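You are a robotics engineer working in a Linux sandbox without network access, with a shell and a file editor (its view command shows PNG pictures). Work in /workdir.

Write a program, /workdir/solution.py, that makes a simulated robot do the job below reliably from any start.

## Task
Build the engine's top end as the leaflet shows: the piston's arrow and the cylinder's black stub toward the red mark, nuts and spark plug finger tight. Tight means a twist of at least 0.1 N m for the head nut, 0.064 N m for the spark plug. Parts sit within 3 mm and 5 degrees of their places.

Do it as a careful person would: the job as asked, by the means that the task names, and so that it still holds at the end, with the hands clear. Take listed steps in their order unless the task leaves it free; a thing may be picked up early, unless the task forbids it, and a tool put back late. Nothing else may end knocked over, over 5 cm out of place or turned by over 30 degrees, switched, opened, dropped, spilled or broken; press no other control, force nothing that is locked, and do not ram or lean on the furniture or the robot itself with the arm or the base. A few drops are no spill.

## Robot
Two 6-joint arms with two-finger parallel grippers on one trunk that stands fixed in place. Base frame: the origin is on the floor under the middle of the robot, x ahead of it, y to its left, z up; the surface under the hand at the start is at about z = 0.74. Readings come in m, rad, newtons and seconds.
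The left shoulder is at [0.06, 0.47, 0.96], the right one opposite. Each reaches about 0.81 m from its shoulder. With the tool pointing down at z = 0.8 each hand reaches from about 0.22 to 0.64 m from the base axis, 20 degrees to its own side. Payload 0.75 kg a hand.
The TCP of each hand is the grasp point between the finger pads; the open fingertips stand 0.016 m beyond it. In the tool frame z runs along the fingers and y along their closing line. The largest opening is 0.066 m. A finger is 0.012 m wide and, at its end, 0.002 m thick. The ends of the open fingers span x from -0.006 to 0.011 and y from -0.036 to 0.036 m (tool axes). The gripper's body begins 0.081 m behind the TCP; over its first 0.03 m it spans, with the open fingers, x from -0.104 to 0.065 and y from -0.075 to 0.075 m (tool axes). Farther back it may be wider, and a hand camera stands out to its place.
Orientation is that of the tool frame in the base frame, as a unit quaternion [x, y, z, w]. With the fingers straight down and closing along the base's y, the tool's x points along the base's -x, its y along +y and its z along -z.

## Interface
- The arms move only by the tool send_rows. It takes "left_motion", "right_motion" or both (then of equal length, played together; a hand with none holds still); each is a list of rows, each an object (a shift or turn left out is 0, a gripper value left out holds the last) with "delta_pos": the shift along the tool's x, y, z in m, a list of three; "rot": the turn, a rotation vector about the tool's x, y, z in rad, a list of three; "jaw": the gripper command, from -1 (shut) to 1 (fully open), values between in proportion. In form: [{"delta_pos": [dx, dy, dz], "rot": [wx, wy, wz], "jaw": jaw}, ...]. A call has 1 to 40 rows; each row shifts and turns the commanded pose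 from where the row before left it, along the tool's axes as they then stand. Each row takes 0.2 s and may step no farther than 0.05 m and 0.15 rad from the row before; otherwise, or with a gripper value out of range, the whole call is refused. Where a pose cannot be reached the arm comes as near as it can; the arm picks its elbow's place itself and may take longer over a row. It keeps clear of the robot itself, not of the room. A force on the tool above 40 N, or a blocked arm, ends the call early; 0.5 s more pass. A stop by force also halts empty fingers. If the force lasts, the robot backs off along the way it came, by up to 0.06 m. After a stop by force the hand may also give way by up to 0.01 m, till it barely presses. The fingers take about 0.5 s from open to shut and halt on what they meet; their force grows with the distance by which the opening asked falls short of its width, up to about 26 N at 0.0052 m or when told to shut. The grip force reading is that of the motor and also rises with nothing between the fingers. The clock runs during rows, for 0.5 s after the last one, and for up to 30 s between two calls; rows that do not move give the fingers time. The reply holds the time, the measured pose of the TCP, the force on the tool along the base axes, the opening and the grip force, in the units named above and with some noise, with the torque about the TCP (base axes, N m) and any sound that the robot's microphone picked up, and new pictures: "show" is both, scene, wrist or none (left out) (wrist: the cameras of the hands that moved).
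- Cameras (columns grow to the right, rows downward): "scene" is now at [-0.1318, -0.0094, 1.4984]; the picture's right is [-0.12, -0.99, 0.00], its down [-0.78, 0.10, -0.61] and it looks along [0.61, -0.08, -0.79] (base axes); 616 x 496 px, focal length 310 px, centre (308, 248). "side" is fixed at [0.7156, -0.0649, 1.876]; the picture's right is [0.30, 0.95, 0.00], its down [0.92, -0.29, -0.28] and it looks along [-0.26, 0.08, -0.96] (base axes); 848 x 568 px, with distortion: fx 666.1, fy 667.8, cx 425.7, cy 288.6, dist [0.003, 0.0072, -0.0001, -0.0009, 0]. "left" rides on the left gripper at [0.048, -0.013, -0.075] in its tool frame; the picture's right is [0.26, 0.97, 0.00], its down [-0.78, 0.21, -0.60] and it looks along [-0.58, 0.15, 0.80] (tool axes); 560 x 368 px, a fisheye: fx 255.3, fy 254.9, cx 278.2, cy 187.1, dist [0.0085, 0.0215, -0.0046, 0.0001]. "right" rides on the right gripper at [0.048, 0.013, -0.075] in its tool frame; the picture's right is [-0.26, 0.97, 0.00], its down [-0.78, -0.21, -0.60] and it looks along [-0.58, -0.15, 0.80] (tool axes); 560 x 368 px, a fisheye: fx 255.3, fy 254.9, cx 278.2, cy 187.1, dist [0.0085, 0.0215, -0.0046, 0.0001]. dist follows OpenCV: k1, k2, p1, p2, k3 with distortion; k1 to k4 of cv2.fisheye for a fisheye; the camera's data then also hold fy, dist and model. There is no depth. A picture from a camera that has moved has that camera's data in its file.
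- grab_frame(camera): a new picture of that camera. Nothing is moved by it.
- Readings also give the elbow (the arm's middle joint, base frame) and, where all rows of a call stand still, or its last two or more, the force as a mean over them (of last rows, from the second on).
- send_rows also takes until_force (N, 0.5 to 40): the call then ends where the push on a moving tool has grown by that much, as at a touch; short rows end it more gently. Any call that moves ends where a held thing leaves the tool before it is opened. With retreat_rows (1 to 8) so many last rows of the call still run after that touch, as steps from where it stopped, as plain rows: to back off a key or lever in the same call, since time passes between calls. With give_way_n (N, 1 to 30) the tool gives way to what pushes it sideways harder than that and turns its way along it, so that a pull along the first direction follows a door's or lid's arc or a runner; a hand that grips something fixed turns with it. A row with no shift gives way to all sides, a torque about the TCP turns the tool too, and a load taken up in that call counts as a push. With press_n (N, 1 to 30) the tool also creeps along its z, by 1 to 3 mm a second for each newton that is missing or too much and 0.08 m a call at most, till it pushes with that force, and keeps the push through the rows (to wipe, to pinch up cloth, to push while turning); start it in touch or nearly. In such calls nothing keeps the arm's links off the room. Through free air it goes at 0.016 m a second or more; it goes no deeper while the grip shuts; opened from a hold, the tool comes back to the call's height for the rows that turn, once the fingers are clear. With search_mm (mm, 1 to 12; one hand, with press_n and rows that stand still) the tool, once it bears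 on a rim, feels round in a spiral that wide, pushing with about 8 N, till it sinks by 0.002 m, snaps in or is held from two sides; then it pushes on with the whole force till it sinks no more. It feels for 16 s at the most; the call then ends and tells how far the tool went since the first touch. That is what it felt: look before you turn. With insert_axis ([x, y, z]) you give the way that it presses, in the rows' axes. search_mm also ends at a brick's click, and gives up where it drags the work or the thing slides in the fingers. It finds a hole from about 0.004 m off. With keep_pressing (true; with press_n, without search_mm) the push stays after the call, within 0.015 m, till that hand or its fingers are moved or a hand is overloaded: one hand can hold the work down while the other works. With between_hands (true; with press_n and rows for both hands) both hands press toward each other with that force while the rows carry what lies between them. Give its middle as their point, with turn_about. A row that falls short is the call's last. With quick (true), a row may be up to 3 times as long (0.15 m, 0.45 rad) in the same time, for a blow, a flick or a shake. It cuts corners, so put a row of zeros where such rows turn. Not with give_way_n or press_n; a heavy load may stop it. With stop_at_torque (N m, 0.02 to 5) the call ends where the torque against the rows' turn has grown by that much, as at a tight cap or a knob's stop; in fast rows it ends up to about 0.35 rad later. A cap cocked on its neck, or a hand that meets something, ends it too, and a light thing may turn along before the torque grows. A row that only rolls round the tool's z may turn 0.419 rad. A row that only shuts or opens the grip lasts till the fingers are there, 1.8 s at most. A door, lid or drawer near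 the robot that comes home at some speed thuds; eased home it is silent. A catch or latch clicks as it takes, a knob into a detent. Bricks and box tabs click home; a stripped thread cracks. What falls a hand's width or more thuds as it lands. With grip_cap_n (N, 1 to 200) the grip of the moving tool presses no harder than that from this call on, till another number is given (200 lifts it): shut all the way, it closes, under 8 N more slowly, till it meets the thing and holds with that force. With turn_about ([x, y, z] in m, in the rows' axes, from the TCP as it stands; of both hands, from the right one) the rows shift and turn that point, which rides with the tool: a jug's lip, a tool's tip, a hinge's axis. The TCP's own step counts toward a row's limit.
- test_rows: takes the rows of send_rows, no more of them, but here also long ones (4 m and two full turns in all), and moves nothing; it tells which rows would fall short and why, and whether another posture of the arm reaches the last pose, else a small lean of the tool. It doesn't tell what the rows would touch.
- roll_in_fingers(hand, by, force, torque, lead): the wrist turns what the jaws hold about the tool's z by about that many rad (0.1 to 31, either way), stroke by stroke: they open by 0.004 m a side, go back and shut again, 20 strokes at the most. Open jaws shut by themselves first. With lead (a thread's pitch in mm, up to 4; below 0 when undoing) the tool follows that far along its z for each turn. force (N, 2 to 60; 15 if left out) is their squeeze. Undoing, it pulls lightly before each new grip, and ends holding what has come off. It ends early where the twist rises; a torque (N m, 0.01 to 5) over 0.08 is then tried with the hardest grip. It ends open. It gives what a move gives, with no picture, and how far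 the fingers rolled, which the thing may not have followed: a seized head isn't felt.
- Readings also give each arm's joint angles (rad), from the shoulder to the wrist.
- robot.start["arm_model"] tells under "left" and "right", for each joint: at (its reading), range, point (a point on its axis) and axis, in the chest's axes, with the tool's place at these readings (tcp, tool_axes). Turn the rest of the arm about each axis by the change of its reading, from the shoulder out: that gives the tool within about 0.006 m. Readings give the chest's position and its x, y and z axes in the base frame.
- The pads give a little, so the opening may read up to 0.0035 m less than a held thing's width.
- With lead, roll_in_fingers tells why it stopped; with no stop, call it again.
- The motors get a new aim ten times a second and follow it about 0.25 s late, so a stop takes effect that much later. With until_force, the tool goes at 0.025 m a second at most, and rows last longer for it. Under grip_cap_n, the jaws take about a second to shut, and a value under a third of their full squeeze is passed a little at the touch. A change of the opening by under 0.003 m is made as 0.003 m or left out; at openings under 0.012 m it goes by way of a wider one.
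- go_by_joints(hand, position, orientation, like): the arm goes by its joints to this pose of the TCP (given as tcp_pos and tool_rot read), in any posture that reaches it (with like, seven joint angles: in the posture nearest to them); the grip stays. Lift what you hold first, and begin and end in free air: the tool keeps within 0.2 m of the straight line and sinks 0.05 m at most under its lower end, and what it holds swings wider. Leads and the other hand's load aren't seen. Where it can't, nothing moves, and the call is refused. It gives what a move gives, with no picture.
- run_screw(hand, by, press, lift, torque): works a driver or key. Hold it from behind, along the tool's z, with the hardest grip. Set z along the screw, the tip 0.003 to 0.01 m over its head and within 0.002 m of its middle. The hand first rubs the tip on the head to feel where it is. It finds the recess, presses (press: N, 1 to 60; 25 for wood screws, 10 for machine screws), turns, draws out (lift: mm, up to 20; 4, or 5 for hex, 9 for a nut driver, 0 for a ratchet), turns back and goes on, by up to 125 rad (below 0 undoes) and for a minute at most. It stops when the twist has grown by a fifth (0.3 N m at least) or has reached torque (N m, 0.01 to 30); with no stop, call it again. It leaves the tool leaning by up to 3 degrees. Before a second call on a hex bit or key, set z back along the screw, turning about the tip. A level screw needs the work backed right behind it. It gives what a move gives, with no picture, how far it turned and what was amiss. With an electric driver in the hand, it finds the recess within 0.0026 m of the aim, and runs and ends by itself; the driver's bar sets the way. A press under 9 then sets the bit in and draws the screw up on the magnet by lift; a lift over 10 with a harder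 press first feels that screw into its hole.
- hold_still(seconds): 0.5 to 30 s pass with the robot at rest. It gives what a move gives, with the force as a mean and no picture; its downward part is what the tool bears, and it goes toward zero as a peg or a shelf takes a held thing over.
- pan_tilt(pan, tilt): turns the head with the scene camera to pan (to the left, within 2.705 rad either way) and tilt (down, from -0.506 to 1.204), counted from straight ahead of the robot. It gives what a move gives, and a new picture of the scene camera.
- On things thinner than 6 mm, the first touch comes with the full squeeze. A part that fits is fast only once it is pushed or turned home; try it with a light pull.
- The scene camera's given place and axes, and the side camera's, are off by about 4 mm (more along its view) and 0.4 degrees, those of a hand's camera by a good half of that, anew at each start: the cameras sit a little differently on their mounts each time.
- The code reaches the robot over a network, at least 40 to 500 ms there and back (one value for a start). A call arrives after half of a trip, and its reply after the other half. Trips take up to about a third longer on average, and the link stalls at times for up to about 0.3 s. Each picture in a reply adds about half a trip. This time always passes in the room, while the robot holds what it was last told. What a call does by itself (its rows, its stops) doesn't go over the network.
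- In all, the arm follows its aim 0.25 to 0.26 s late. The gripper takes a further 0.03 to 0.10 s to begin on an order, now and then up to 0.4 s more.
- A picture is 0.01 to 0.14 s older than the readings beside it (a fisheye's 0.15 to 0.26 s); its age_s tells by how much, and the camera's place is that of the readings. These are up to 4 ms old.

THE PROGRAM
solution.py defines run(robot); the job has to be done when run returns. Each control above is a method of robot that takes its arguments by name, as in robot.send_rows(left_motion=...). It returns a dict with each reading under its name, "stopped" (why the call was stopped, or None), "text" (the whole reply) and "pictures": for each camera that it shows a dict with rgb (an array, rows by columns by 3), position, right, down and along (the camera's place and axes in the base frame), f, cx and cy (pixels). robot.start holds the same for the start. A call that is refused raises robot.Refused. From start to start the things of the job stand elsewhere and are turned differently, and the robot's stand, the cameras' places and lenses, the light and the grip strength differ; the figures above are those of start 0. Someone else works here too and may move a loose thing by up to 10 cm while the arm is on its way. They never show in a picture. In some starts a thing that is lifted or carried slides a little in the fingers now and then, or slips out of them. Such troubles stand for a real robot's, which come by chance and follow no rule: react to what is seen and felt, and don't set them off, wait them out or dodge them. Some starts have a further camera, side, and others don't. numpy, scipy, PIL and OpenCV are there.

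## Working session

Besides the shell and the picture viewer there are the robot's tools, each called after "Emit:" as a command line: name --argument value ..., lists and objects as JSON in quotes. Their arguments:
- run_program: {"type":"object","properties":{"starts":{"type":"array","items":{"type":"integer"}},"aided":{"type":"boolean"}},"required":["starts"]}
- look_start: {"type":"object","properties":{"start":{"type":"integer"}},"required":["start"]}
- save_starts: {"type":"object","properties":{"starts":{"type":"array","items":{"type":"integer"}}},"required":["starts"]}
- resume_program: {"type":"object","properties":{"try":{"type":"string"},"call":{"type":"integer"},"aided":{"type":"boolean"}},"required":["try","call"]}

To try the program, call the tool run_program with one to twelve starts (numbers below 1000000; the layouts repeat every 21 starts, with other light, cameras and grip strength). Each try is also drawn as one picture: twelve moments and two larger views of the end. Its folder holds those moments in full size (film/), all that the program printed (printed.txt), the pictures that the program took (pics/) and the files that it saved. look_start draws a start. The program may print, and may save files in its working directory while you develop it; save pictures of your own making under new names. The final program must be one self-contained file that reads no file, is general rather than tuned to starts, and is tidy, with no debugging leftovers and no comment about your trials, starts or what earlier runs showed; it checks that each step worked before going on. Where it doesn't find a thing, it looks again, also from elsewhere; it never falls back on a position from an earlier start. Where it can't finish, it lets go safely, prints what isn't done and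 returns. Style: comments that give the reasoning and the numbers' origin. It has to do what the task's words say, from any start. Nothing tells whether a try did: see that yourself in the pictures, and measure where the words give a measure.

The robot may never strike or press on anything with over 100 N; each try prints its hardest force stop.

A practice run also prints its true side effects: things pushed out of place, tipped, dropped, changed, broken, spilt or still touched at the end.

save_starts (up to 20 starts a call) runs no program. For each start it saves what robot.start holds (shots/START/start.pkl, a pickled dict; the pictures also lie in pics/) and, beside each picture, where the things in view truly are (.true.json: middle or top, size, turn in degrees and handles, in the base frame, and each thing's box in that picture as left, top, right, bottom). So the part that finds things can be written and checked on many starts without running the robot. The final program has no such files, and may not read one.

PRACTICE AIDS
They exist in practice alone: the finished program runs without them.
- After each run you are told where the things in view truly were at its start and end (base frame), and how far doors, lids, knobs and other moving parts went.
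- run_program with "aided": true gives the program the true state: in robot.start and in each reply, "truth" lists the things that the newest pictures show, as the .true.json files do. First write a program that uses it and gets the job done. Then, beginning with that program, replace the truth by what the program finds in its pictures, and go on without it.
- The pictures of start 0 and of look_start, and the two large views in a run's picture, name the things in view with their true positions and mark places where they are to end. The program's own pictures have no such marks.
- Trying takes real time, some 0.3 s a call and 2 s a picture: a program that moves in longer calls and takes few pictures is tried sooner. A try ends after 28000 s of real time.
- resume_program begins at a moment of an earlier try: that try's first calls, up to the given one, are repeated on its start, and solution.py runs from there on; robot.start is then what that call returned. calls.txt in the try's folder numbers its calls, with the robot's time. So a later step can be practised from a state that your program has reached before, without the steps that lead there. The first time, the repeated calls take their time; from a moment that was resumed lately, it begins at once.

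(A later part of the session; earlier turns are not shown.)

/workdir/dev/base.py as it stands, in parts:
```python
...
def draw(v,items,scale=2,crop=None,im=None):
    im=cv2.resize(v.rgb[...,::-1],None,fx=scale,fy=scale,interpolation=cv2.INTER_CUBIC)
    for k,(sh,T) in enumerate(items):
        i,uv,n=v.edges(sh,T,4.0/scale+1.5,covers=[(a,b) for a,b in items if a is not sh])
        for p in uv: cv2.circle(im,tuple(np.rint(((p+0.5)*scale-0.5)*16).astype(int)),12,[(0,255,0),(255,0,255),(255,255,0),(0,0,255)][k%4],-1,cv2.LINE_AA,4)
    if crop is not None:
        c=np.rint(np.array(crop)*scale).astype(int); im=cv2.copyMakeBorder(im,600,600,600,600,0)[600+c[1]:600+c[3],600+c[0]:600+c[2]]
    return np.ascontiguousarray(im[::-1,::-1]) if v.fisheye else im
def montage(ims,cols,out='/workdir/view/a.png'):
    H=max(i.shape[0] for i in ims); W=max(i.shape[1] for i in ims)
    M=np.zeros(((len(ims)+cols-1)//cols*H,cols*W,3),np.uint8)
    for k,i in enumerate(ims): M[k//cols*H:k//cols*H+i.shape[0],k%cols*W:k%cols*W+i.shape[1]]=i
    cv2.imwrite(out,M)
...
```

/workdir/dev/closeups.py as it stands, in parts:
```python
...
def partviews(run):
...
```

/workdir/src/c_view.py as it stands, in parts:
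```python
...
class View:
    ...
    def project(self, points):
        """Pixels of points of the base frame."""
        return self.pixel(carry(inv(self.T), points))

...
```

```bash
cd /workdir; cat src/c_view.py; cat dev/base.py
```

```text
# ----------------------------------------------------------------------------------------------
# Pictures, and the fitting of a shape's edges to them.  Poses here are in the camera's frame.
# ----------------------------------------------------------------------------------------------

EDGE_CONTRAST = 5.0     # grey levels per pixel at which an edge counts half; grain stays below 2
DIRECTIONS = 8


def sample(image, uv):
    uv = uv.astype(np.float32)
    flat = uv.reshape(-1, uv.shape[-2], 2)
    out = cv2.remap(image, flat[..., 0], flat[..., 1], cv2.INTER_LINEAR)
    return out.reshape(uv.shape[:-1] + image.shape[2:])


class View:
    def __init__(self, picture):
        self.rgb = np.asarray(picture['rgb'], np.uint8)
        u, _, vt = np.linalg.svd(np.array([picture[k] for k in ('right', 'down', 'along')]).T)
        self.told = pose(picture['position'], u @ vt)
        self.T = self.told
        self.f = np.array([picture['f'], picture.get('fy', picture['f'])], float)
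        self.c = np.array([picture['cx'], picture['cy']], float) - 0.5
        self.fisheye = picture.get('model') == 'fisheye'
        self.k = np.asarray(picture['dist'], float)[:4] if self.fisheye else np.zeros(4)
        self.height, self.width = self.rgb.shape[:2]
        self.soft = cv2.GaussianBlur(self.rgb.astype(np.float32), (0, 0), 0.6)
        self.gx = cv2.Scharr(self.soft, -1, 1, 0, scale=1 / 32)
        self.gy = cv2.Scharr(self.soft, -1, 0, 1, scale=1 / 32)
        self.clear = np.zeros((self.height, self.width), np.uint8)
        self.clear[3:-3, 3:-3] = 1
        if self.fisheye:
            # The lens blacks out the corners, from about 1.1 rad off its axis.
            v, u = np.mgrid[:self.height, :self.width]
            self.clear[np.hypot(u - self.c[0], v - self.c[1]) > 1.06 * self.f[0]] = 0
        self.covers = []
        self._maps = {}

    def _bend(self, angle):
        a2, k = angle * angle, self.k
        return 1 + a2 * (k[0] + a2 * (k[1] + a2 * (k[2] + a2 * k[3])))

    def pixel(self, points):
        if not self.fisheye:
            return points[..., :2] / np.maximum(points[..., 2:], 1e-3) * self.f + self.c
        r = np.hypot(points[..., 0], points[..., 1]) + 1e-12
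        angle = np.minimum(np.arctan2(r, points[..., 2]), 1.6)
        return points[..., :2] * (angle * self._bend(angle) / r)[..., None] * self.f + self.c

    def ray(self, uv):
        xy = (np.asarray(uv, float) - self.c) / self.f
        if not self.fisheye:
            return unit(np.concatenate([xy, np.ones_like(xy[..., :1])], -1))
        r = np.linalg.norm(xy, axis=-1, keepdims=True) + 1e-12
        angle = r
        for _ in range(6):
            angle = r / self._bend(angle)
        return np.concatenate([xy * np.sin(angle) / r, np.cos(angle)], -1)

    def project(self, points):
        """Pixels of points of the base frame."""
        return self.pixel(carry(inv(self.T), points))

    def on_level(self, uv, z):
        """Where the rays of these pixels meet the height z."""
        rays = self.ray(uv) @ self.T[:3, :3].T
        reach = (z - self.T[2, 3]) / np.minimum(rays[..., 2], -1e-3)
        return self.T[:3, 3] + rays * reach[..., None]

    def shows(self, uv):
        u = np.clip(np.rint(uv[..., 0]).astype(int), 0, self.width - 1)
        v = np.clip(np.rint(uv[..., 1]).astype(int), 0, self.height - 1)
        return self.clear[v, u] > 0

    def edges(self, shape, T, spacing=3.0, covers=()):
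        """The shape's edge points in sight: their numbers, pixels and normals in the picture."""
        eye = inv(T)[:3, 3]
        to_eye = unit(eye - shape.point)
        a, b = (to_eye * shape.face_a).sum(1), (to_eye * shape.face_b).sum(1)
        i = np.flatnonzero(np.where(shape.smooth, a * b < 0, np.maximum(a, b) > 0.08))
        uv = self.pixel(carry(T, shape.point[i]))
        along = self.pixel(carry(T, shape.point[i] + shape.step[i])) - uv
        length = np.linalg.norm(along, axis=1)
        keep = (np.diff(np.cumsum(length) // spacing, prepend=-1) > 0) & self.shows(uv)
        i, uv, along = i[keep], uv[keep], unit(along[keep])
        keep = ~shape.hides(eye, shape.point[i], -0.15 * MM, shape.solid[i])
        for other, where in [*self.covers, *covers]:
            if other is not shape:
                back = inv(where)
                keep &= ~other.hides(back[:3, 3], carry(back @ T, shape.point[i]), 0.3 * MM)
        # An outline runs anticlockwise, so on a face in sight this normal points out of it.
        return i[keep], uv[keep], np.c_[-along[keep, 1], along[keep, 0]]

    def strength(self, uv, normal, dark):
        """How strong an edge with this normal is at these pixels (one row for each normal)."""
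        gx, gy = sample(self.gx, uv), sample(self.gy, uv)
        nx, ny = normal[:, 0, None, None], normal[:, 1, None, None]
        across, along = gx * nx + gy * ny, gy * nx - gx * ny
        power = np.sqrt((across ** 2).mean(-1)) - 0.7 * np.sqrt((along ** 2).mean(-1))
        wrong_way = across.sum(-1) * dark[:, None] < 0
        return np.maximum(power, 0) * np.where(wrong_way, 0.25, 1.0)

    def direction_maps(self, spread):
        """For each of eight normals: how good an edge lies within `spread` pixels (0 to 1)."""
        if spread not in self._maps:
            xx, yy = (self.gx ** 2).mean(2), (self.gy ** 2).mean(2)
            xy = (self.gx * self.gy).mean(2)
            maps = []
            for a in np.arange(DIRECTIONS) * np.pi / DIRECTIONS:
                c, s = np.cos(a), np.sin(a)
                across = np.maximum(c * c * xx + 2 * c * s * xy + s * s * yy, 0)
                power = np.sqrt(across) - 1.2 * np.sqrt(np.maximum(xx + yy - across, 0))
                power = np.maximum(power, 0) ** 2
                good = (power / (power + EDGE_CONTRAST ** 2)).astype(np.float32)
                if spread:
                    good = cv2.dilate(good, np.ones((2 * spread + 1,) * 2, np.uint8))
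                good = cv2.GaussianBlur(good, (0, 0), 0.5 + spread / 2)
                maps.append(np.where(self.clear > 0, good, 0.25))
            self._maps[spread] = np.array(maps, np.float32)
        return self._maps[spread]

    def scan(self, shape, guesses, reach, spread=1, covers=(), points=160):
        """Slides each guessed pose over the picture by up to `reach` pixels; the best come first."""
        maps = self.direction_maps(spread)
        line = np.arange(-(reach // (spread + 1)), reach // (spread + 1) + 1) * (spread + 1)
        du, dv = (g.ravel().astype(int) for g in np.meshgrid(line, line))
        found = []
        for T in guesses:
            _, uv, normal = self.edges(shape, T, 2.0, covers)
            if len(uv) < 8:
                continue
            few = slice(None, None, len(uv) // points + 1)
            uv, normal = np.rint(uv[few]).astype(int), normal[few]
            k = np.rint(np.arctan2(normal[:, 1], normal[:, 0]) / np.pi * DIRECTIONS).astype(int)
            score = maps[(k % DIRECTIONS)[:, None], np.clip(uv[:, 1:] + dv, 0, self.height - 1),
                         np.clip(uv[:, :1] + du, 0, self.width - 1)].mean(0)
            best = np.argmax(score)
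            middle = uv.mean(0)
            R = swing(self.ray(middle), self.ray(middle + [du[best], dv[best]]))
            found.append((float(score[best]), pose(R=R) @ T))
        return sorted(found, key=lambda f: -f[0])

    def match(self, shape, T, width, covers=(), spacing=3.0):
        """For each edge point: where, along its normal, the picture's edge lies, and how surely.

        All edges within three widths are weighed by contrast and nearness, against a constant
        that stands for "no edge here"; so clutter and hidden stretches pull little.
        """
        i, uv, normal = self.edges(shape, T, spacing, covers)
        if len(i) < 6:
            return None
        offsets = np.arange(-np.ceil(3 * width + 1), np.ceil(3 * width + 1) + 0.1, 1.0)
        grid = uv[:, None] + normal[:, None] * offsets[:, None]
        g = self.strength(grid, normal, shape.dark[i]) * self.shows(grid)
        before, peak, after = g[:, :-2], g[:, 1:-1], g[:, 2:]
        is_peak = (peak > before) & (peak >= after)
        at = offsets[1:-1] + 0.5 * (before - after) / np.minimum(before - 2 * peak + after, -1e-6)
        at = np.where(is_peak, at, 0.0)
        good = is_peak * peak ** 2 / (peak ** 2 + EDGE_CONTRAST ** 2)
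        weight = good * np.exp(-0.5 * (at / width) ** 2)
        total = weight.sum(1)
        return i, normal, (weight * at).sum(1) / (total + 1e-9), total / (total + 0.15), total

    def slopes(self, points, normal, T):
        """How far edge points move along their normals for each of the six changes of T."""
        q = carry(T, points)
        uv = self.pixel(q)
        J = np.stack([((self.pixel(q + 1e-5 * axis) - uv) * normal).sum(1) * 1e5
                      for axis in T[:3, :3].T], 1)
        return np.c_[J, np.cross(points, J)]

    def fit(self, shape, T, cov, prior=None, width=3.0, covers=()):
        """Draws the pose T onto the picture's edges, held by `cov` to `prior` (or to T)."""
        prior = T if prior is None else prior
        hold = np.linalg.inv(cov)
        widths = [w for w in (5.0, 4.0, 3.0, 2.3, 1.7, 1.3, 1.0) if w <= width] + [0.8] * 3
        for w in widths:
            found = self.match(shape, T, w, covers)
            if found is None:
                return Fit(prior, cov, np.zeros((6, 6)), 0.0, 0)
            i, normal, miss, weight, total = found
            J = self.slopes(shape.point[i], normal, T)
            # Neighbours along an edge share their error, so each counts as good to a pixel only.
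            info = J.T @ (J * weight[:, None]) / max(w, 1.0) ** 2
            pull = J.T @ (weight * miss) / max(w, 1.0) ** 2
            T = nudged(T, np.linalg.solve(info + hold, pull + hold @ change_between(T, prior)))
        return Fit(T, np.linalg.inv(info + hold), info, float(np.minimum(total, 1).mean()), len(i))


class Fit:
    """A fitted pose with its doubt; `score` is the share of its `count` edge points that match."""

    def __init__(self, T, cov, info, score, count):
        self.T, self.cov, self.info, self.score, self.count = T, cov, info, score, count

import glob, pickle, json, os, sys
for f in sorted(glob.glob('/workdir/src/[abc]_*.py')): exec(compile(open(f).read(),f,'exec'))
np.set_printoptions(linewidth=200,suppress=True,precision=3)
def log(run): return pickle.load(open(f'/workdir/runs/{run}/log.pkl','rb'))
def draw(v,items,scale=2,crop=None,im=None):
    im=cv2.resize(v.rgb[...,::-1],None,fx=scale,fy=scale,interpolation=cv2.INTER_CUBIC)
    for k,(sh,T) in enumerate(items):
        i,uv,n=v.edges(sh,T,4.0/scale+1.5,covers=[(a,b) for a,b in items if a is not sh])
        for p in uv: cv2.circle(im,tuple(np.rint(((p+0.5)*scale-0.5)*16).astype(int)),12,[(0,255,0),(255,0,255),(255,255,0),(0,0,255)][k%4],-1,cv2.LINE_AA,4)
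    if crop is not None:
        c=np.rint(np.array(crop)*scale).astype(int); im=cv2.copyMakeBorder(im,600,600,600,600,0)[600+c[1]:600+c[3],600+c[0]:600+c[2]]
    return np.ascontiguousarray(im[::-1,::-1]) if v.fisheye else im
def montage(ims,cols,out='/workdir/view/a.png'):
    H=max(i.shape[0] for i in ims); W=max(i.shape[1] for i in ims)
    M=np.zeros(((len(ims)+cols-1)//cols*H,cols*W,3),np.uint8)
    for k,i in enumerate(ims): M[k//cols*H:k//cols*H+i.shape[0],k%cols*W:k%cols*W+i.shape[1]]=i
    cv2.imwrite(out,M)
def label(im,t): cv2.putText(im,t,(4,14),0,0.45,(0,255,255),1,cv2.LINE_AA); return im
def rough_fingers(v):
    m=(v.soft.max(2)<60).astype(np.uint8); m=cv2.morphologyEx(m,cv2.MORPH_OPEN,np.ones((3,3),np.uint8))
    poly=[np.array([(560,368),(445,368),(448,330),(359,133),(360,120),(560,170)]),np.array([(0,368),(185,368),(205,175),(195,156),(20,255)])]
    m=np.zeros_like(v.clear)
    for p in poly:
        if v.hand=='left': p=np.c_[556-p[:,0],p[:,1]]
        cv2.fillPoly(m,[p.astype(np.int32)],1)
    v.clear[cv2.dilate(m,np.ones((15,15),np.uint8))>0]=0
def views(run):
    out=[]; last=None
    for e in log(run):
        r=e[2]
        if 'left_tcp_pos' in r: last=r
        for c,p in r.get('pictures',{}).items():
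            if c in('left','right') and e[0]!='start':
                v=View(p); v.hand=c; v.reply=last; v.truth=r.get('truth'); v.cmd=e[3]; out.append(v)
    return out
def bundle(build,par,free,vs,Ts,iters=6,width=1.0,prior_mm=2.0):
    """joint fit of shape parameters and one pose per view"""
    par=dict(par)
    for it in range(iters):
        sh=build(par); n=len(free); H=np.eye(n)/prior_mm**2; g=np.zeros(n)
        alt=[]
        for k in free:
            for eps in (1e-3,-1e-3):
                s2=build({**par,k:par[k]+eps})
                if len(s2.point)==len(sh.point): break
            alt.append((s2.point-sh.point)/eps)
        sc=[]
        for j,v in enumerate(vs):
            f=v.fit(sh,Ts[j],doubt(10,5),width=width); Ts[j]=f.T; sc.append(f.score)
            m=v.match(sh,f.T,width)
            if m is None: continue
            i,nrm,miss,w,_=m; J=v.slopes(sh.point[i],nrm,f.T)
            K=np.stack([(J[:,:3]*a[i]).sum(1) for a in alt],1)
            A=J.T@(J*w[:,None])+np.linalg.inv(doubt(10,5)); B=J.T@(K*w[:,None])
            H+=K.T@(K*w[:,None])-B.T@np.linalg.solve(A,B); g+=K.T@(w*miss)-B.T@np.linalg.solve(A,J.T@(w*miss))
        d=np.linalg.solve(H,g)
        for k,x in zip(free,d): par[k]+=x
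    print('score',np.round(np.mean(sc),3),{k:(round(float(par[k]),2),round(float(s),2)) for k,s in zip(free,np.sqrt(np.diag(np.linalg.inv(H))))})
    return par
```

```bash
cd /workdir; cat dev/kin.py dev/xlib.py dev/closeups.py dev/fit_eng.py dev/fing2.py dev/kinerr.py; cat solution.py | head -150
```

```text
import numpy as np
from scipy.spatial.transform import Rotation as Rot
def rv(v): return Rot.from_rotvec(v).as_matrix()
def Rz(a): c,s=np.cos(a),np.sin(a); return np.array([[c,-s,0],[s,c,0],[0,0,1.]])
def Ry(a): c,s=np.cos(a),np.sin(a); return np.array([[c,0,s],[0,1.,0],[-s,0,c]])
def Rx(a): c,s=np.cos(a),np.sin(a); return np.array([[1.,0,0],[0,c,-s],[0,s,c]])
DOWN=np.diag([-1.,1,-1])
SH={'left':np.array([0.06,0.47,0.96]),'right':np.array([0.06,-0.47,0.96])}
L1=np.hypot(0.3,0.05955); OFF=np.arctan2(0.05955,0.3); L2=0.3; L3=0.1997
def q_of(r,h):
    a=np.array(r[h+'_joint angles'])[[0,1,3,4,5,6]]
    return a*np.array([-1,1,1,-1,1,-1]) if h=='left' else a
def fk(h,q):
    A=Rz(q[0]); e=SH[h]+A@Ry(q[1]+OFF)@[0,0,L1]; B=A@Ry(q[1]+q[2]); w=e+B[:,2]*L2
    R=B@Rz(q[3])@Ry(q[4])@Rz(q[5]); return w+R[:,2]*L3,R
def ik(h,p,R):
    w=np.asarray(p)-R[:,2]*L3-SH[h]; d=np.linalg.norm(w)
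    c=(d*d-L1*L1-L2*L2)/(2*L1*L2)
    if c>1: return None
    b=np.arccos(c); az=np.arctan2(w[1],w[0])
    a=np.arctan2(np.hypot(w[0],w[1]),w[2])-np.arctan2(L2*np.sin(b),L1+L2*np.cos(b))
    M=(Rz(az)@Ry(a+b)).T@R
    return np.array([az,a-OFF,b+OFF,np.arctan2(M[1,2],M[0,2]),np.arccos(np.clip(M[2,2],-1,1)),np.arctan2(M[2,1],-M[2,0])])
import pickle, cv2, time
LOG=[]
class X:
    def __init__(s,robot):
        s.r=robot; s.last=robot.start
        s.cmd={h:s.pose(h) for h in SH}; LOG.append(('start',{},robot.start,dict(s.cmd)))
    def call(s,name,**k):
        r=getattr(s.r,name)(**k)
        if 'left_tcp_pos' in r: s.last=r
        LOG.append((name,k,r,dict(s.cmd))); return r
    def pose(s,h):
        return np.array(s.last[h+'_tcp_pos']),Rot.from_quat(s.last[h+'_tool_rot']).as_matrix()
    def rows(s,h,p,R,step=0.03,rs=0.12,jaw=None):
        p0,R0=s.cmd[h]; w=Rot.from_matrix(R0.T@R).as_rotvec(); d=np.array(p)-p0
        n=int(max(1,np.ceil(np.linalg.norm(d)/step),np.ceil(np.linalg.norm(w)/rs)))
        out=[]
        for i in range(n):
            Ri=R0@rv(w*i/n); row={'delta_pos':(Ri.T@d/n).tolist(),'rot':(w/n).tolist()}
            if jaw is not None: row['jaw']=jaw
            out.append(row)
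        s.cmd[h]=(np.array(p,float),R)
        return out
    def move(s,h,p,R,show=None,step=0.03,rs=0.12,jaw=None,quiet=False,**k):
        rows=s.rows(h,p,R,step,rs,jaw)
        for i in range(0,len(rows),40):
            r=s.call('send_rows',**{h+'_motion':rows[i:i+40]},**k)
        p1,R1=s.pose(h)
        if not quiet: print('move',h,np.round(p,4),'err mm',np.round((p1-p)*1e3,1),'deg',np.round(np.degrees(Rot.from_matrix(R1@R.T).as_rotvec()),2),r['stopped'],'t',r['t'],'F',r[h+'_contact_force'])
        return r
    def moveq(s,h,q,**k):
        return s.move(h,*fk(h,q),**k)
    def jmove(s,h,p,R):
        q0=ik(h,*s.cmd[h]); q1=ik(h,p,R)
        if q1 is None or abs(q1[5])>3.0 or abs(q1[4])>1.8 or q1[2]<0.4: print('unreach',p); return False
        n=int(np.ceil(np.abs(q1-q0).max()/0.1))+1; rows=[]
        for i in range(1,n+1): rows+=s.rows(h,*fk(h,q0+(q1-q0)*i/n),0.045,0.14)
        for i in range(0,len(rows),40): r=s.call('send_rows',**{h+'_motion':rows[i:i+40]})
        if r['stopped']: print('jmove',h,np.round(p,3),'dq',np.round((q_of(r,h)-q1)*1e3),r['stopped'])
        return True
    def grab(s,c):
        return s.call('grab_frame',camera=c)
def save():
    pickle.dump(LOG,open('log.pkl','wb'))
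exec(open('/workdir/dev/base.py').read())
def partviews(run):
    out=[]; th=None; last=None
    for e in log(run):
        r=e[2]
        if 'thing' in e[1]: th=e[1]['thing']
        if 'left_tcp_pos' in r: last=r
        for c,p in r.get('pictures',{}).items():
            if th and c in('left','right'):
                v=View(p); v.hand=c; v.reply=last; v.thing=th; v.run=run; out.append(v)
    return out
if __name__=='__main__':
    vs=partviews('005_start13')+partviews('005_start16'); ims=[]
    for name,n,hw in (('piston',4,55),('wrist pin',4,45),('head nut',4,35),('spark plug',4,75),('finned cylinder',2,110),('cylinder head',2,100)):
        c=[v for v in vs if v.thing['name']==name]; c=[c[int(k*len(c)/n+1)%len(c)] for k in range(n)]
        for v in c:
            u=v.project(np.array(v.thing['centre'])); im=draw(v,[],200/hw,(u[0]-hw,u[1]-hw,u[0]+hw,u[1]+hw)); ims.append(im[:400,:400])
    montage(ims,4)
exec(open('/workdir/dev/base.py').read())
def eng(p):
    s=Shape().prism(box(190,p['ply']),0,8,edges='tbo',dark=1,tag='plate')
    s.mark(np.array([[p['t0'],-p['tw']],[p['t1'],0],[p['t0'],p['tw']]]),8.2,dark=0,tag='red')
    for a in (-1,1):
        for b in (-1,1): s.mark(ring(p['bd'],24,(a*p['bx'],b*p['by'])),p['bz'],dark=-1,tag='bolt')
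    s.prism(box(104,46),8,22,edges='')
    s.prism(box(p['dx'],p['dy'],p['dr']),40,p['deck'],edges='t',dark=-1,tag='deck').mark(ring(p['disc']),p['deck'],tag='disc')
    for a in (-1,1):
        for b in (-1,1): s.prism(ring(p['sd'],32,(a*p['sx'],b*p['sy'])),p['deck'],p['top']-2,edges='s',tag='stud').prism(ring(p['sd'],32,(a*p['sx'],b*p['sy'])),p['top']-2,p['top'],edges='tso',taper=p['tp']/7,tag='stud')
    F=pose((0,0,p['eye']))@ALONG_Y
    s.prism(ring(p['ed']),-p['ew']/2,p['ew']/2,F,tag='eye').mark(ring(p['eh']),p['ew']/2,F,dark=0).mark(ring(p['eh']),p['ew']/2,pose((0,0,p['eye']))@inv(ALONG_Y),dark=0)
    s.prism(box(p['rw'],p['rt']),p['deck'],p['eye']-8,edges='s')
    return s.done()
par=dict(ply=140,t0=62,t1=90,tw=22,bd=17,bx=83,by=58,bz=9,dx=80,dy=58,dr=6,deck=92.5,disc=36,sd=7.2,sx=26,sy=20.4,top=174,eye=125.5,ed=18,ew=13,eh=11,rw=10.5,rt=6,tp=4.5)
if __name__=='__main__':
    vs=[];Ts=[]
    sh=eng(par)
    for run,E in (('004_start0',(0.46,-0.04)),('004_start8',(0.46,-0.14)),('004_start2',(0.56,-0.04))):
        for v in views(run):
            rough_fingers(v); v.E=pose((*E,0.74),rz(-np.pi/2)); v.run=run
            T0=inv(v.told)@v.E
            gs=[pose((0,0,dz),rz(a*DEG))@T0 for a in (-4,-2,0,2,4) for dz in (-0.008,0,0.008)]
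            best=max((v.fit(sh,T,doubt(10,5),width=4) for _,T in v.scan(sh,gs,30,2)[:3]),key=lambda f:f.score)
            vs.append(v); Ts.append(best.T); print(round(best.score,2),end=' ')
    par=bundle(eng,par,list(par),vs,Ts,10,1.0)
    sh=eng(par); pickle.dump((par,Ts),open('/workdir/dev/eng.pkl','wb'))
    montage([draw(vs[k],[(sh,Ts[k])],2,(120,10,420,280)) for k in (0,3,7,9,13,20)],3)

    D=[]
    for v,T in zip(vs,Ts):
        C=v.E@inv(T); tool=pose(v.reply[v.hand+'_tcp_pos'],Rotation.from_quat(v.reply[v.hand+'_tool_rot']).as_matrix())
        true_tool=C@inv(v.told)@tool
        D.append((v.run,v.hand,v.reply,v.told,C,v.cmd))
        print(v.run[-2:],v.hand[0],np.round((true_tool-tool)[:3,3]*1e3,1),np.round(change_between(tool,true_tool)[3:]/DEG,2),np.round(np.array(v.reply[v.hand+'_joint angles'])[[0,1,3,4,5,6]],1))
    pickle.dump([(a,b,{k:x for k,x in r.items() if k!='pictures'},d,e,f) for a,b,r,d,e,f in D],open('/workdir/dev/campose.pkl','wb'))
exec(open('/workdir/dev/base.py').read())
P0=dict(ax=7.8,az=18,bx=-0.8,bz=16.2,cx=-28.2,nx=20.0,i0=0.0,i1=0.112,o0=1.0,o1=0.41,oz=0)
def fingers(p,w):
    s=Shape()
    for sg in (-1,1):
        o=np.array([[p['ax'],p['az']],[p['bx'],p['bz']],[p['cx'],-51],[p['nx'],-41]])
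        lo=np.c_[o[:,0],sg*(w/2+p['i0']+p['i1']*(17-o[:,1])),o[:,1]]; hi=np.c_[o[:,0],sg*(w/2+p['o0']+p['o1']*(17-o[:,1])),o[:,1]]
        s.block(lo,hi,edges='tbso')
        o=np.array([[19,-37],[-26,-45],[-28.5,-52],[-19,-80],[18,-80],[26,-52],[26.5,-46],[24,-40.5]])
        s.block(np.c_[o[:,0],o[:,0]*0+sg*(w/2+6.5),o[:,1]],np.c_[o[:,0],o[:,0]*0+sg*(w/2+26),o[:,1]],edges='')
    return s.done()
def mount(v,r,h):
    return inv(pose(r[h+'_tcp_pos'],Rotation.from_quat(r[h+'_tool_rot']).as_matrix()))@v.told
if __name__=='__main__':
    sh=fingers(P0,66); D=[]; ims=[]; vs=[];Ts=[]
    for s in range(40):
        d=pickle.load(open(f'shots/{s}/start.pkl','rb'))
        for h in ('left','right'):
            v=View(d['pictures'][h]); C=mount(v,d,h); T0=inv(C)
            gs=[T0@pose((0,0,dz)) for dz in (-0.003,0,0.003)]
            f=max((v.fit(sh,T,doubt(3,0.3),prior=T0,width=4) for _,T in v.scan(sh,gs,14,1)),key=lambda f:f.score)
            c=change_between(T0,f.T); D.append(np.r_[c[:3]*1e3,c[3:]/DEG,f.score,np.sqrt(np.diag(f.cov))[:3]*1e3,C[:3,3]*1e3])
            if s<2: ims.append(draw(v,[(sh,f.T)],1.5))
    D=np.array(D)
    for k in (0,1): print(D[k::2].mean(0),'\n',D[k::2].std(0),D[k::2,6].min())
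    montage(ims,2)
    for run in ('005_start13','005_start16'):
      for v in views(run)[:12]:
        w=v.reply[v.hand+'_grip_width']*1e3; sh=fingers(P0,w); T0=inv(mount(v,v.reply,v.hand))
        f=v.fit(sh,T0,doubt(3,0.3),width=5); c=change_between(T0,f.T); 
        if w>10: print(v.hand,w,c[:3]*1e3,c[3:]/DEG,round(f.score,2))
exec(open('/workdir/dev/base.py').read())
sys.path.insert(0,'dev'); import kin
from scipy.optimize import least_squares
D=pickle.load(open('dev/campose.pkl','rb'))
def feats(h,q):
    # gravity torque proxies by numeric derivative of potential
    def U(q):
        A=rz(q[0]); e=A@ry(q[1]+kin.OFF)@[0,0,kin.L1]; B=A@ry(q[1]+q[2]); w=e+B[:,2]*0.3
        R=B@rz(q[3])@ry(q[4]); return 9.81*(0.8*e[2]*0.6+0.6*(e+w)[2]/2+0.9*(w+R[:,2]*0.08)[2])
    return np.array([-(U(q+1e-5*np.eye(6)[j])-U(q))/1e-5 for j in range(6)])
for mode in ('off','off+cam','off+cam+grav','off+cam+grav+back','off+cam+grav+sgn'):
  allr=[]
  for run in ('004_start0','004_start8','004_start2'):
    S=[d for d in D if d[0]==run and not (d[1]=='left' and abs(d[2]['left_joint angles'][4]+1.8)<0.1 and run[-1]=='0')]
    def res(x,full=False):
        out=[]; W=pose([x[0],x[1],0],rz(x[2]))
        for _,h,r,told,C,cmd in S:
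            y=x[3:27] if h=='right' else x[27:]
            tool=pose(r[h+'_tcp_pos'],Rotation.from_quat(r[h+'_tool_rot']).as_matrix())
            q=kin.q_of(r,h); nom=pose(*kin.fk(h,q)); 
            dq=y[:6].copy()
            if 'grav' in mode: dq+=y[12:18]*feats(h,q)
            e=kin.ik(h,*cmd[h]); e=wrap(e-q)
            if np.abs(e).max()>0.2: e=e*0
            if 'back' in mode: dq+=y[18:24]*np.tanh(e/0.003)
            if 'sgn' in mode: dq+=y[18:24]*np.tanh(feats(h,q)/0.05)
            Tt=pose(*kin.fk(h,q+dq))@inv(nom)@told
            if 'cam' in mode: Tt=nudged(Tt,y[6:12])
            K=inv(told)@tool
            d=change_between(Tt@K,W@C@K); d[:3]=tool[:3,:3]@d[:3]; d[3:]=tool[:3,:3]@d[3:]
            out.append(np.r_[d[:3]*1e3,d[3:]/DEG])
        out=np.array(out)
        if full: return out
        pr=np.r_[[0.05]*6,[0.002]*3,[0.005]*3,[0.01]*6,[0.01]*6]
        return np.r_[(out/np.r_[[0.5]*3,[0.2]*3]).ravel(),x[:3]/[0.003,0.003,0.01],x[3:27]/pr,x[27:]/pr]
    x=least_squares(res,np.zeros(51),x_scale=0.01).x; r=res(x,True); allr.append(r)
    if 'grav' in mode and 'back' not in mode:
        for y in (x[3:27],x[27:]): print(run,np.round(y[:6]/DEG,1),np.round(y[6:9]*1e3,1),np.round(y[9:12]/DEG,2),np.round(y[12:18]*1e3,1),np.round(y[18:]*1e3,1))
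  print(mode,np.vstack(allr).std(0),np.abs(np.vstack(allr)).max(0))
import numpy as np
from scipy.spatial.transform import Rotation as Rot
def rv(v): return Rot.from_rotvec(v).as_matrix()
def Rz(a): c,s=np.cos(a),np.sin(a); return np.array([[c,-s,0],[s,c,0],[0,0,1.]])
def Ry(a): c,s=np.cos(a),np.sin(a); return np.array([[c,0,s],[0,1.,0],[-s,0,c]])
def Rx(a): c,s=np.cos(a),np.sin(a); return np.array([[1.,0,0],[0,c,-s],[0,s,c]])
DOWN=np.diag([-1.,1,-1])
SH={'left':np.array([0.06,0.47,0.96]),'right':np.array([0.06,-0.47,0.96])}
L1=np.hypot(0.3,0.05955); OFF=np.arctan2(0.05955,0.3); L2=0.3; L3=0.1997
def q_of(r,h):
    a=np.array(r[h+'_joint angles'])[[0,1,3,4,5,6]]
    return a*np.array([-1,1,1,-1,1,-1]) if h=='left' else a
def fk(h,q):
    A=Rz(q[0]); e=SH[h]+A@Ry(q[1]+OFF)@[0,0,L1]; B=A@Ry(q[1]+q[2]); w=e+B[:,2]*L2
    R=B@Rz(q[3])@Ry(q[4])@Rz(q[5]); return w+R[:,2]*L3,R
def ik(h,p,R):
    w=np.asarray(p)-R[:,2]*L3-SH[h]; d=np.linalg.norm(w)
    c=(d*d-L1*L1-L2*L2)/(2*L1*L2)
    if c>1: return None
    b=np.arccos(c); az=np.arctan2(w[1],w[0])
    a=np.arctan2(np.hypot(w[0],w[1]),w[2])-np.arctan2(L2*np.sin(b),L1+L2*np.cos(b))
    M=(Rz(az)@Ry(a+b)).T@R
    return np.array([az,a-OFF,b+OFF,np.arctan2(M[1,2],M[0,2]),np.arccos(np.clip(M[2,2],-1,1)),np.arctan2(M[2,1],-M[2,0])])
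import pickle, cv2, time
LOG=[]
class X:
    def __init__(s,robot):
        s.r=robot; s.last=robot.start
        s.cmd={h:s.pose(h) for h in SH}; LOG.append(('start',{},robot.start,dict(s.cmd)))
    def call(s,name,**k):
        r=getattr(s.r,name)(**k)
        if 'left_tcp_pos' in r: s.last=r
        LOG.append((name,k,r,dict(s.cmd))); return r
    def pose(s,h):
        return np.array(s.last[h+'_tcp_pos']),Rot.from_quat(s.last[h+'_tool_rot']).as_matrix()
    def rows(s,h,p,R,step=0.03,rs=0.12,jaw=None):
        p0,R0=s.cmd[h]; w=Rot.from_matrix(R0.T@R).as_rotvec(); d=np.array(p)-p0
        n=int(max(1,np.ceil(np.linalg.norm(d)/step),np.ceil(np.linalg.norm(w)/rs)))
        out=[]
        for i in range(n):
            Ri=R0@rv(w*i/n); row={'delta_pos':(Ri.T@d/n).tolist(),'rot':(w/n).tolist()}
            if jaw is not None: row['jaw']=jaw
            out.append(row)
        s.cmd[h]=(np.array(p,float),R)
        return out
    def move(s,h,p,R,show=None,step=0.03,rs=0.12,jaw=None,quiet=False,**k):
        rows=s.rows(h,p,R,step,rs,jaw)
        for i in range(0,len(rows),40):
            r=s.call('send_rows',**{h+'_motion':rows[i:i+40]},**k)
        p1,R1=s.pose(h)
        if not quiet: print('move',h,np.round(p,4),'err mm',np.round((p1-p)*1e3,1),'deg',np.round(np.degrees(Rot.from_matrix(R1@R.T).as_rotvec()),2),r['stopped'],'t',r['t'],'F',r[h+'_contact_force'])
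        return r
    def moveq(s,h,q,**k):
        return s.move(h,*fk(h,q),**k)
    def jmove(s,h,p,R):
        q0=ik(h,*s.cmd[h]); q1=ik(h,p,R)
        if q1 is None or abs(q1[5])>3.0 or abs(q1[4])>1.8 or q1[2]<0.4: print('unreach',p); return False
        n=int(np.ceil(np.abs(q1-q0).max()/0.1))+1; rows=[]
        for i in range(1,n+1): rows+=s.rows(h,*fk(h,q0+(q1-q0)*i/n),0.045,0.14)
        for i in range(0,len(rows),40): r=s.call('send_rows',**{h+'_motion':rows[i:i+40]})
        if r['stopped']: print('jmove',h,np.round(p,3),'dq',np.round((q_of(r,h)-q1)*1e3),r['stopped'])
        return True
    def grab(s,c):
        return s.call('grab_frame',camera=c)
def save():
    pickle.dump(LOG,open('log.pkl','wb'))
def run(robot):
    x=X(robot)
    try:
        TH=robot.start['truth']
        def jaw(h,j):
            x.call('send_rows',**{h+'_motion':[{'jaw':j}]+[{}]*3})
        x.jmove('left',[0.33,0.25,1.0],DOWN)
        x.jmove('right',[0.33,-0.3,1.0],DOWN)
        for h in ('left','right'):
            for j in (1,0.5,0,-0.5,-0.8,-1):
                jaw(h,j); x.grab(h)
            jaw(h,1)
        # left looks at the right gripper
        x.jmove('left',[0.30,0.12,0.98],Rz(-1.45)@Ry(-1.0)@DOWN)
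        for yaw in (0,0.8,1.57,2.4,3.14):
            x.jmove('right',[0.33,-0.1,0.98],Rz(yaw)@DOWN)
            x.grab('left')
            if yaw in (1.57,0): jaw('right',-1); x.grab('left'); jaw('right',1)
        x.jmove('left',[0.33,0.25,1.0],DOWN)
        h='right'
        x.jmove(h,[0.42,-0.2,1.0],DOWN)
        rng=np.random.default_rng(1)
        for i in range(6): x.call('send_rows',right_motion=[{}])
        q0=ik(h,*x.cmd[h])
        for i in range(10):
            qt=q0+rng.uniform(-1,1,6)*(0.03 if i%2 else 0.008); qc=ik(h,*x.cmd[h])
            for k in range(5):
                q=q_of(x.last,h); e=qt-q
                lo=np.array([-1,-29,-3,-4,-9,-2])*1e-3; hi=np.array([3,11,5,2,5,4])*1e-3
                if k==0: qc=qt+np.where(e>0,hi,lo)
                else:
                    qc=qc+np.where(np.abs(e)>0.0012,e*0.8,0)
                    if abs(e[1])>0.0015 and (e[1]>0)!=(qc[1]-q[1]>-0.009): qc[1]=qt[1]+(hi[1]-0.002 if e[1]>0 else lo[1]+0.002)
                x.moveq(h,qc,quiet=True)
                print('P',i,k,np.round((q_of(x.last,h)-qt)*1e3),np.round((x.pose(h)[0]-fk(h,qt)[0])*1e3,1))
        for t in TH:
            if 'board' in t['name'] or 'shirt' in t['name']: continue
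            c=np.array(t['centre']); h='left' if c[1]>0.05 else 'right'
            az=np.arctan2(*(c-SH[h])[1::-1]); top=t['foot_top_z'][1]
            x.call('hold_still',seconds=0.5); LOG[-1][1]['thing']=t
            for yaw,tilt,d in ((0,0.2,0.035),(0.9,0.6,0.04),(-0.9,0.6,0.04),(0,0.7,0.05),(2.2,-0.2,0.04),(-2.2,-0.2,0.04)):
                R=Rz(az+yaw)@Ry(-tilt)@DOWN
                v=R@np.array([-0.53,0.144*(1 if h=='left' else -1),0.83])
                p=c-v*d; p[2]=max(p[2],top+0.035,0.80)
                q=ik(h,p,R)
                if q is None or q[2]<0.5 or abs(q[5])>3: continue
                pts=p+np.array([[a,b,-0.085] for a in(-0.1,0,0.06) for b in (-0.075,0,0.075)]+[[0,0,0],[0,0.04,0],[0,-0.04,0]])@R.T
                E=np.array([0.46,-0.14 if len([1 for u in TH if abs(u['centre'][0]-0.60)<0.01 and u['name']=='piston']) else -0.04])
                if any(np.abs(u[:2]-E).max()<0.085 and u[2]<0.95 for u in pts) or pts[:,2].min()<0.775: continue
                pc,Rc=x.cmd[h]; 
                up=np.array([p[0],p[1],0.97]); up[:2]-=0.04*np.array([np.cos(az),np.sin(az)])
                if x.jmove(h,up,R):
                    x.move(h,p,R,quiet=True); x.grab(h); x.move(h,up,R,quiet=True)
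            x.jmove(h,[0.33,0.3*(1 if h=='left' else -1),1.03],DOWN)
    finally:
        save()
```

View /workdir/start0/pics/000_scene.png

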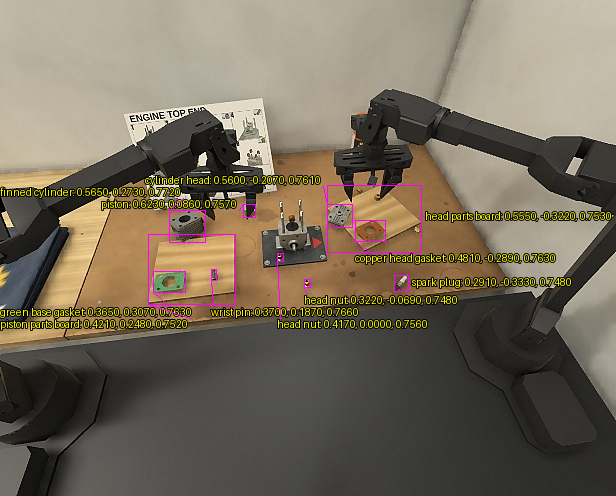

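```bash
cd /workdir; python dev/closeups.py; python - <<'E'
exec(open('/workdir/dev/closeups.py').read().split("if __name__")[0])
vs=partviews('005_start13')+partviews('005_start16')
from collections import Counter
print(Counter((v.run,v.thing['name'],tuple(v.thing['centre']),v.thing.get('yaw'),v.thing.get('tilt')) for v in vs))
print(vs[0].thing)
E
```

```text
Counter({('005_start13', 'wrist pin', (0.405, 0.183, 0.766), -95.0, 90): 5, ('005_start13', 'green base gasket', (0.412, 0.303, 0.763), -95.0, 0): 5, ('005_start13', 'cylinder head', (0.31, -0.155, 0.751), 102.0, 0): 5, ('005_start13', 'head nut', (0.369, -0.267, 0.748), -37.0, 0): 5, ('005_start13', 'head nut', (0.465, -0.419, 0.748), 0.0, 90): 5, ('005_start13', 'head nut', (0.287, -0.466, 0.748), 121.0, 0): 5, ('005_start13', 'spark plug', (0.592, -0.402, 0.748), -66.0, 95): 5, ('005_start16', 'wrist pin', (0.434, 0.106, 0.766), -98.0, 90): 5, ('005_start16', 'green base gasket', (0.448, 0.226, 0.763), -98.0, 0): 5, ('005_start16', 'finned cylinder', (0.344, 0.11, 0.772), -152.0, 8): 5, ('005_start16', 'copper head gasket', (0.389, -0.335, 0.763), -90.0, 0): 5, ('005_start16', 'cylinder head', (0.354, -0.575, 0.751), -14.0, 0): 5, ('005_start16', 'head nut', (0.538, -0.391, 0.758), -128.0, 0): 5, ('005_start16', 'head nut', (0.485, -0.537, 0.748), -28.0, 0): 5, ('005_start13', 'finned cylinder', (0.318, 0.032, 0.767), 98.0, 0): 3, ('005_start13', 'copper head gasket', (0.468, -0.221, 0.763), -80.0, 0): 2, ('005_start16', 'head nut', (0.461, -0.315, 0.758), 123.0, 0): 2, ('005_start16', 'spark plug', (0.331, -0.219, 0.748), -10.0, 90): 2, ('005_start13', 'piston', (0.537, 0.071, 0.757), 78.0, 0): 1, ('005_start13', 'head nut', (0.374, -0.166, 0.748), 30.0, 0): 1, ('005_start16', 'head nut', (0.477, -0.257, 0.747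), 9.0, 90): 1})
{'name': 'piston', 'centre': [0.537, 0.071, 0.757], 'size': [0.036, 0.036, 0.034], 'yaw': 78.0, 'tilt': 0, 'foot_top_z': [0.74, 0.774]}
```

View /workdir/view/a.png

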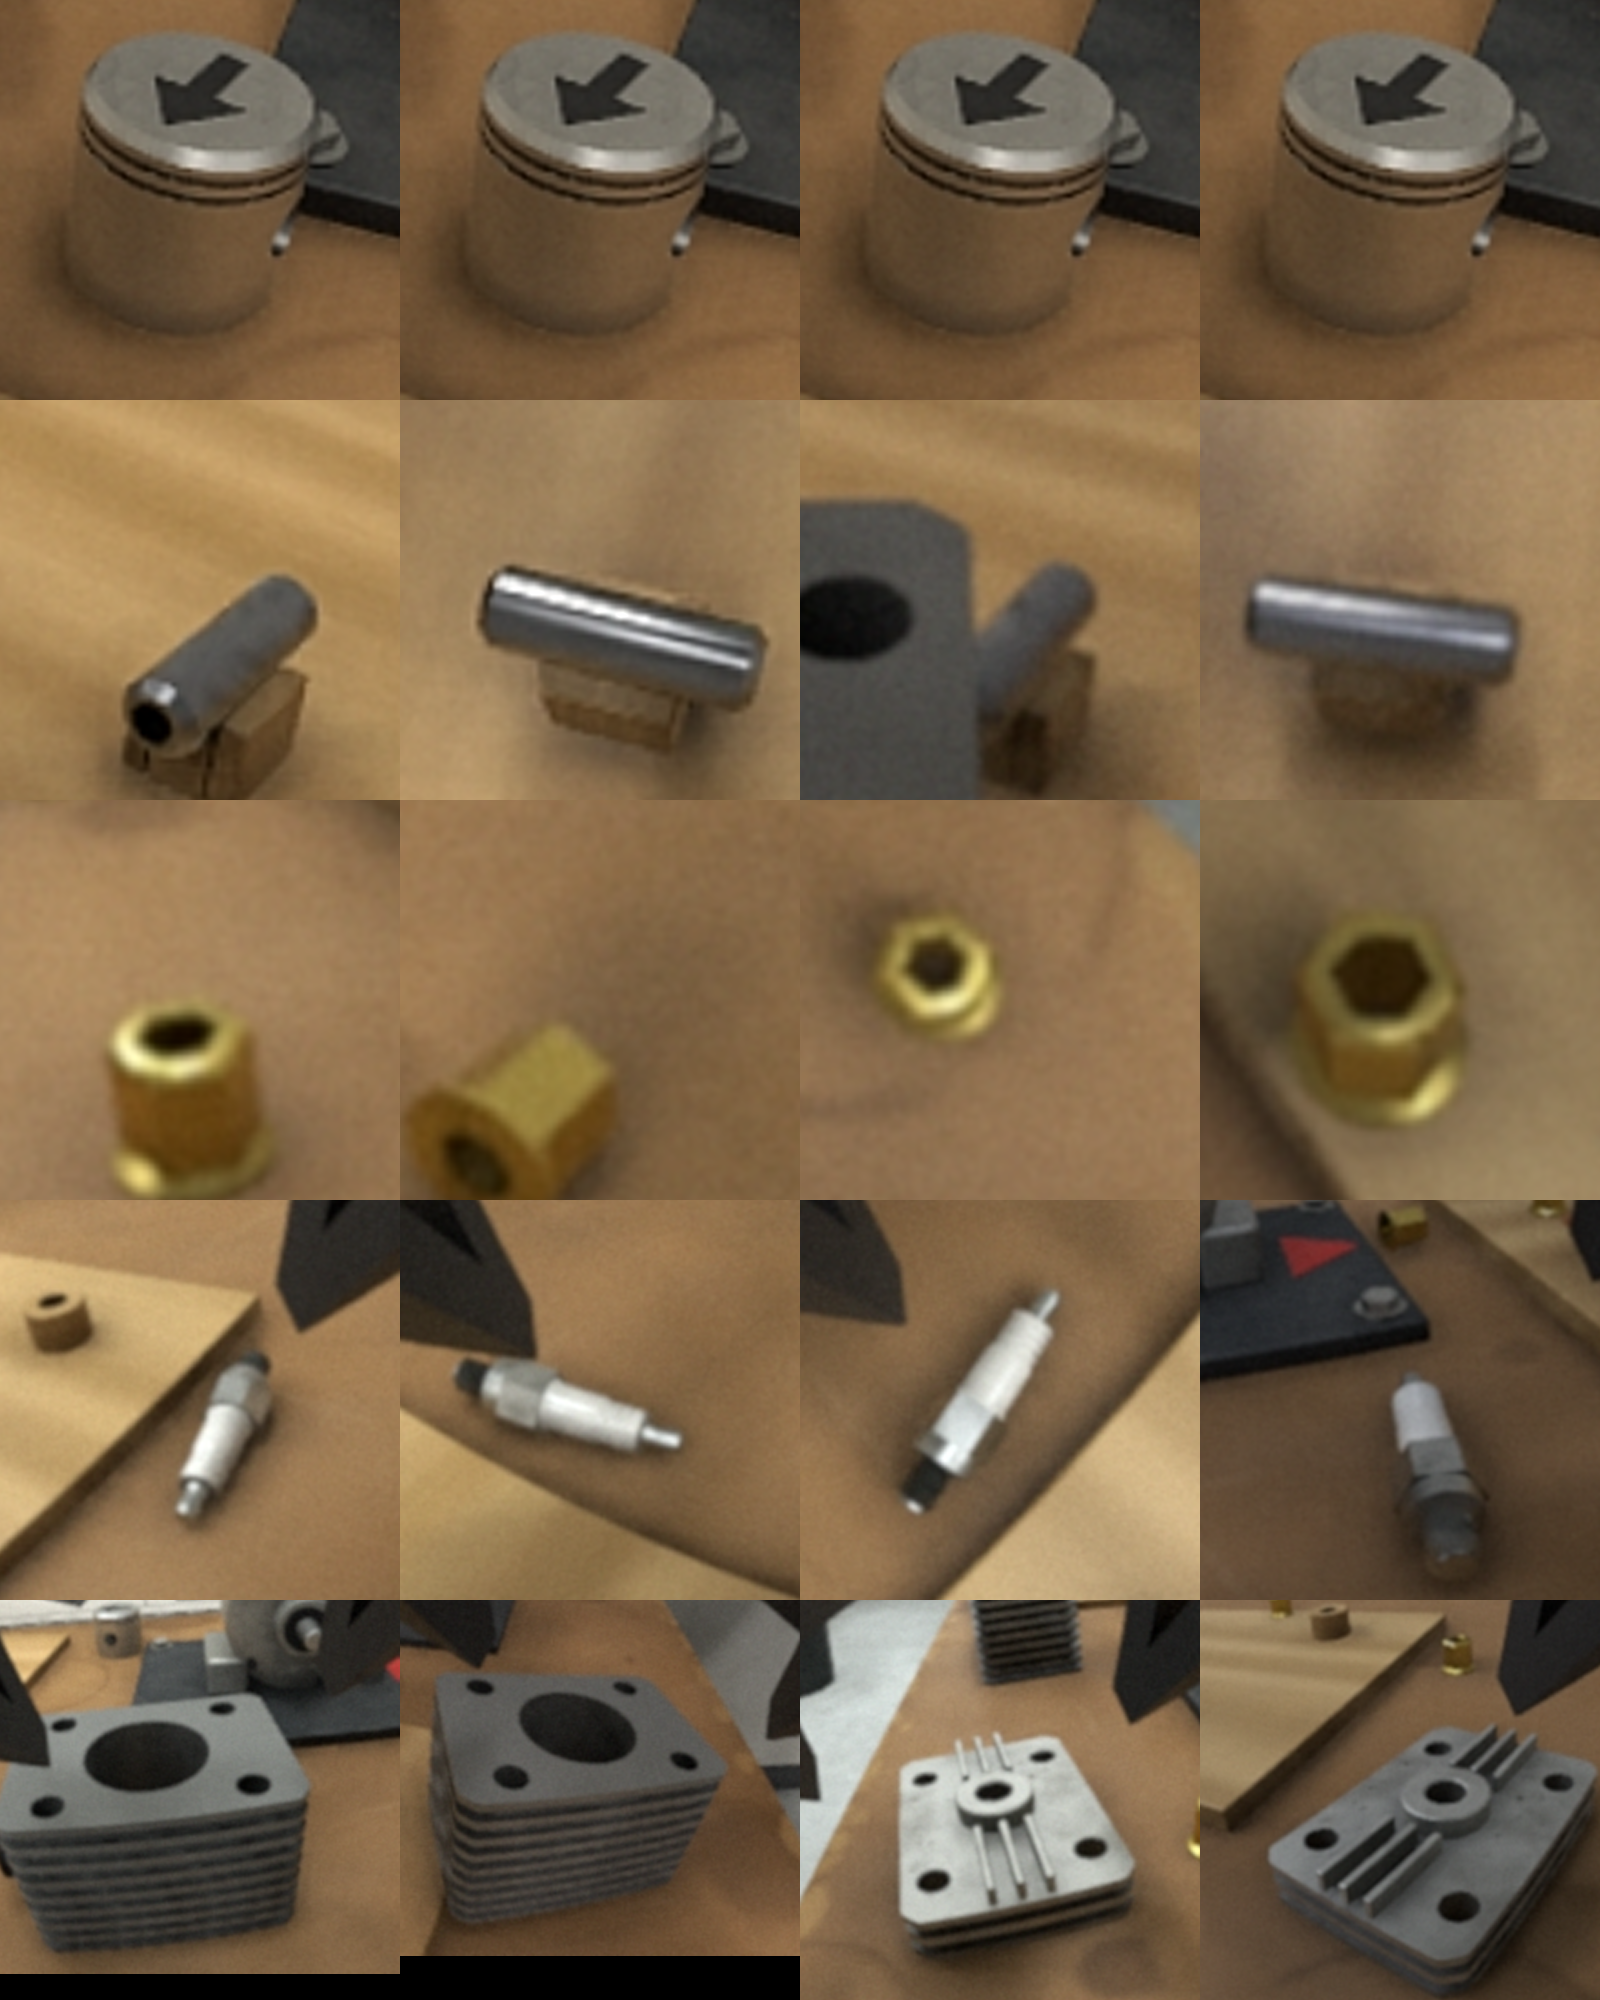

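```bash
cd /workdir; python - <<'E'
exec(open('/workdir/dev/closeups.py').read().split("if __name__")[0])
vs=partviews('005_start13')+partviews('005_start16'); ims=[]
for name,ks,hw in (('finned cylinder',(0,2,3,5,6,7),130),('green base gasket',(0,3,6),110),('copper head gasket',(0,3,5),110)):
    c=[v for v in vs if v.thing['name']==name]
    for k in ks:
        v=c[k]; u=v.project(np.array(v.thing['centre'])); im=draw(v,[],190/hw,(u[0]-hw,u[1]-hw,u[0]+hw,u[1]+hw)); ims.append(im[:380,:380])
montage(ims,4)
E
```

```text
(no output)
```

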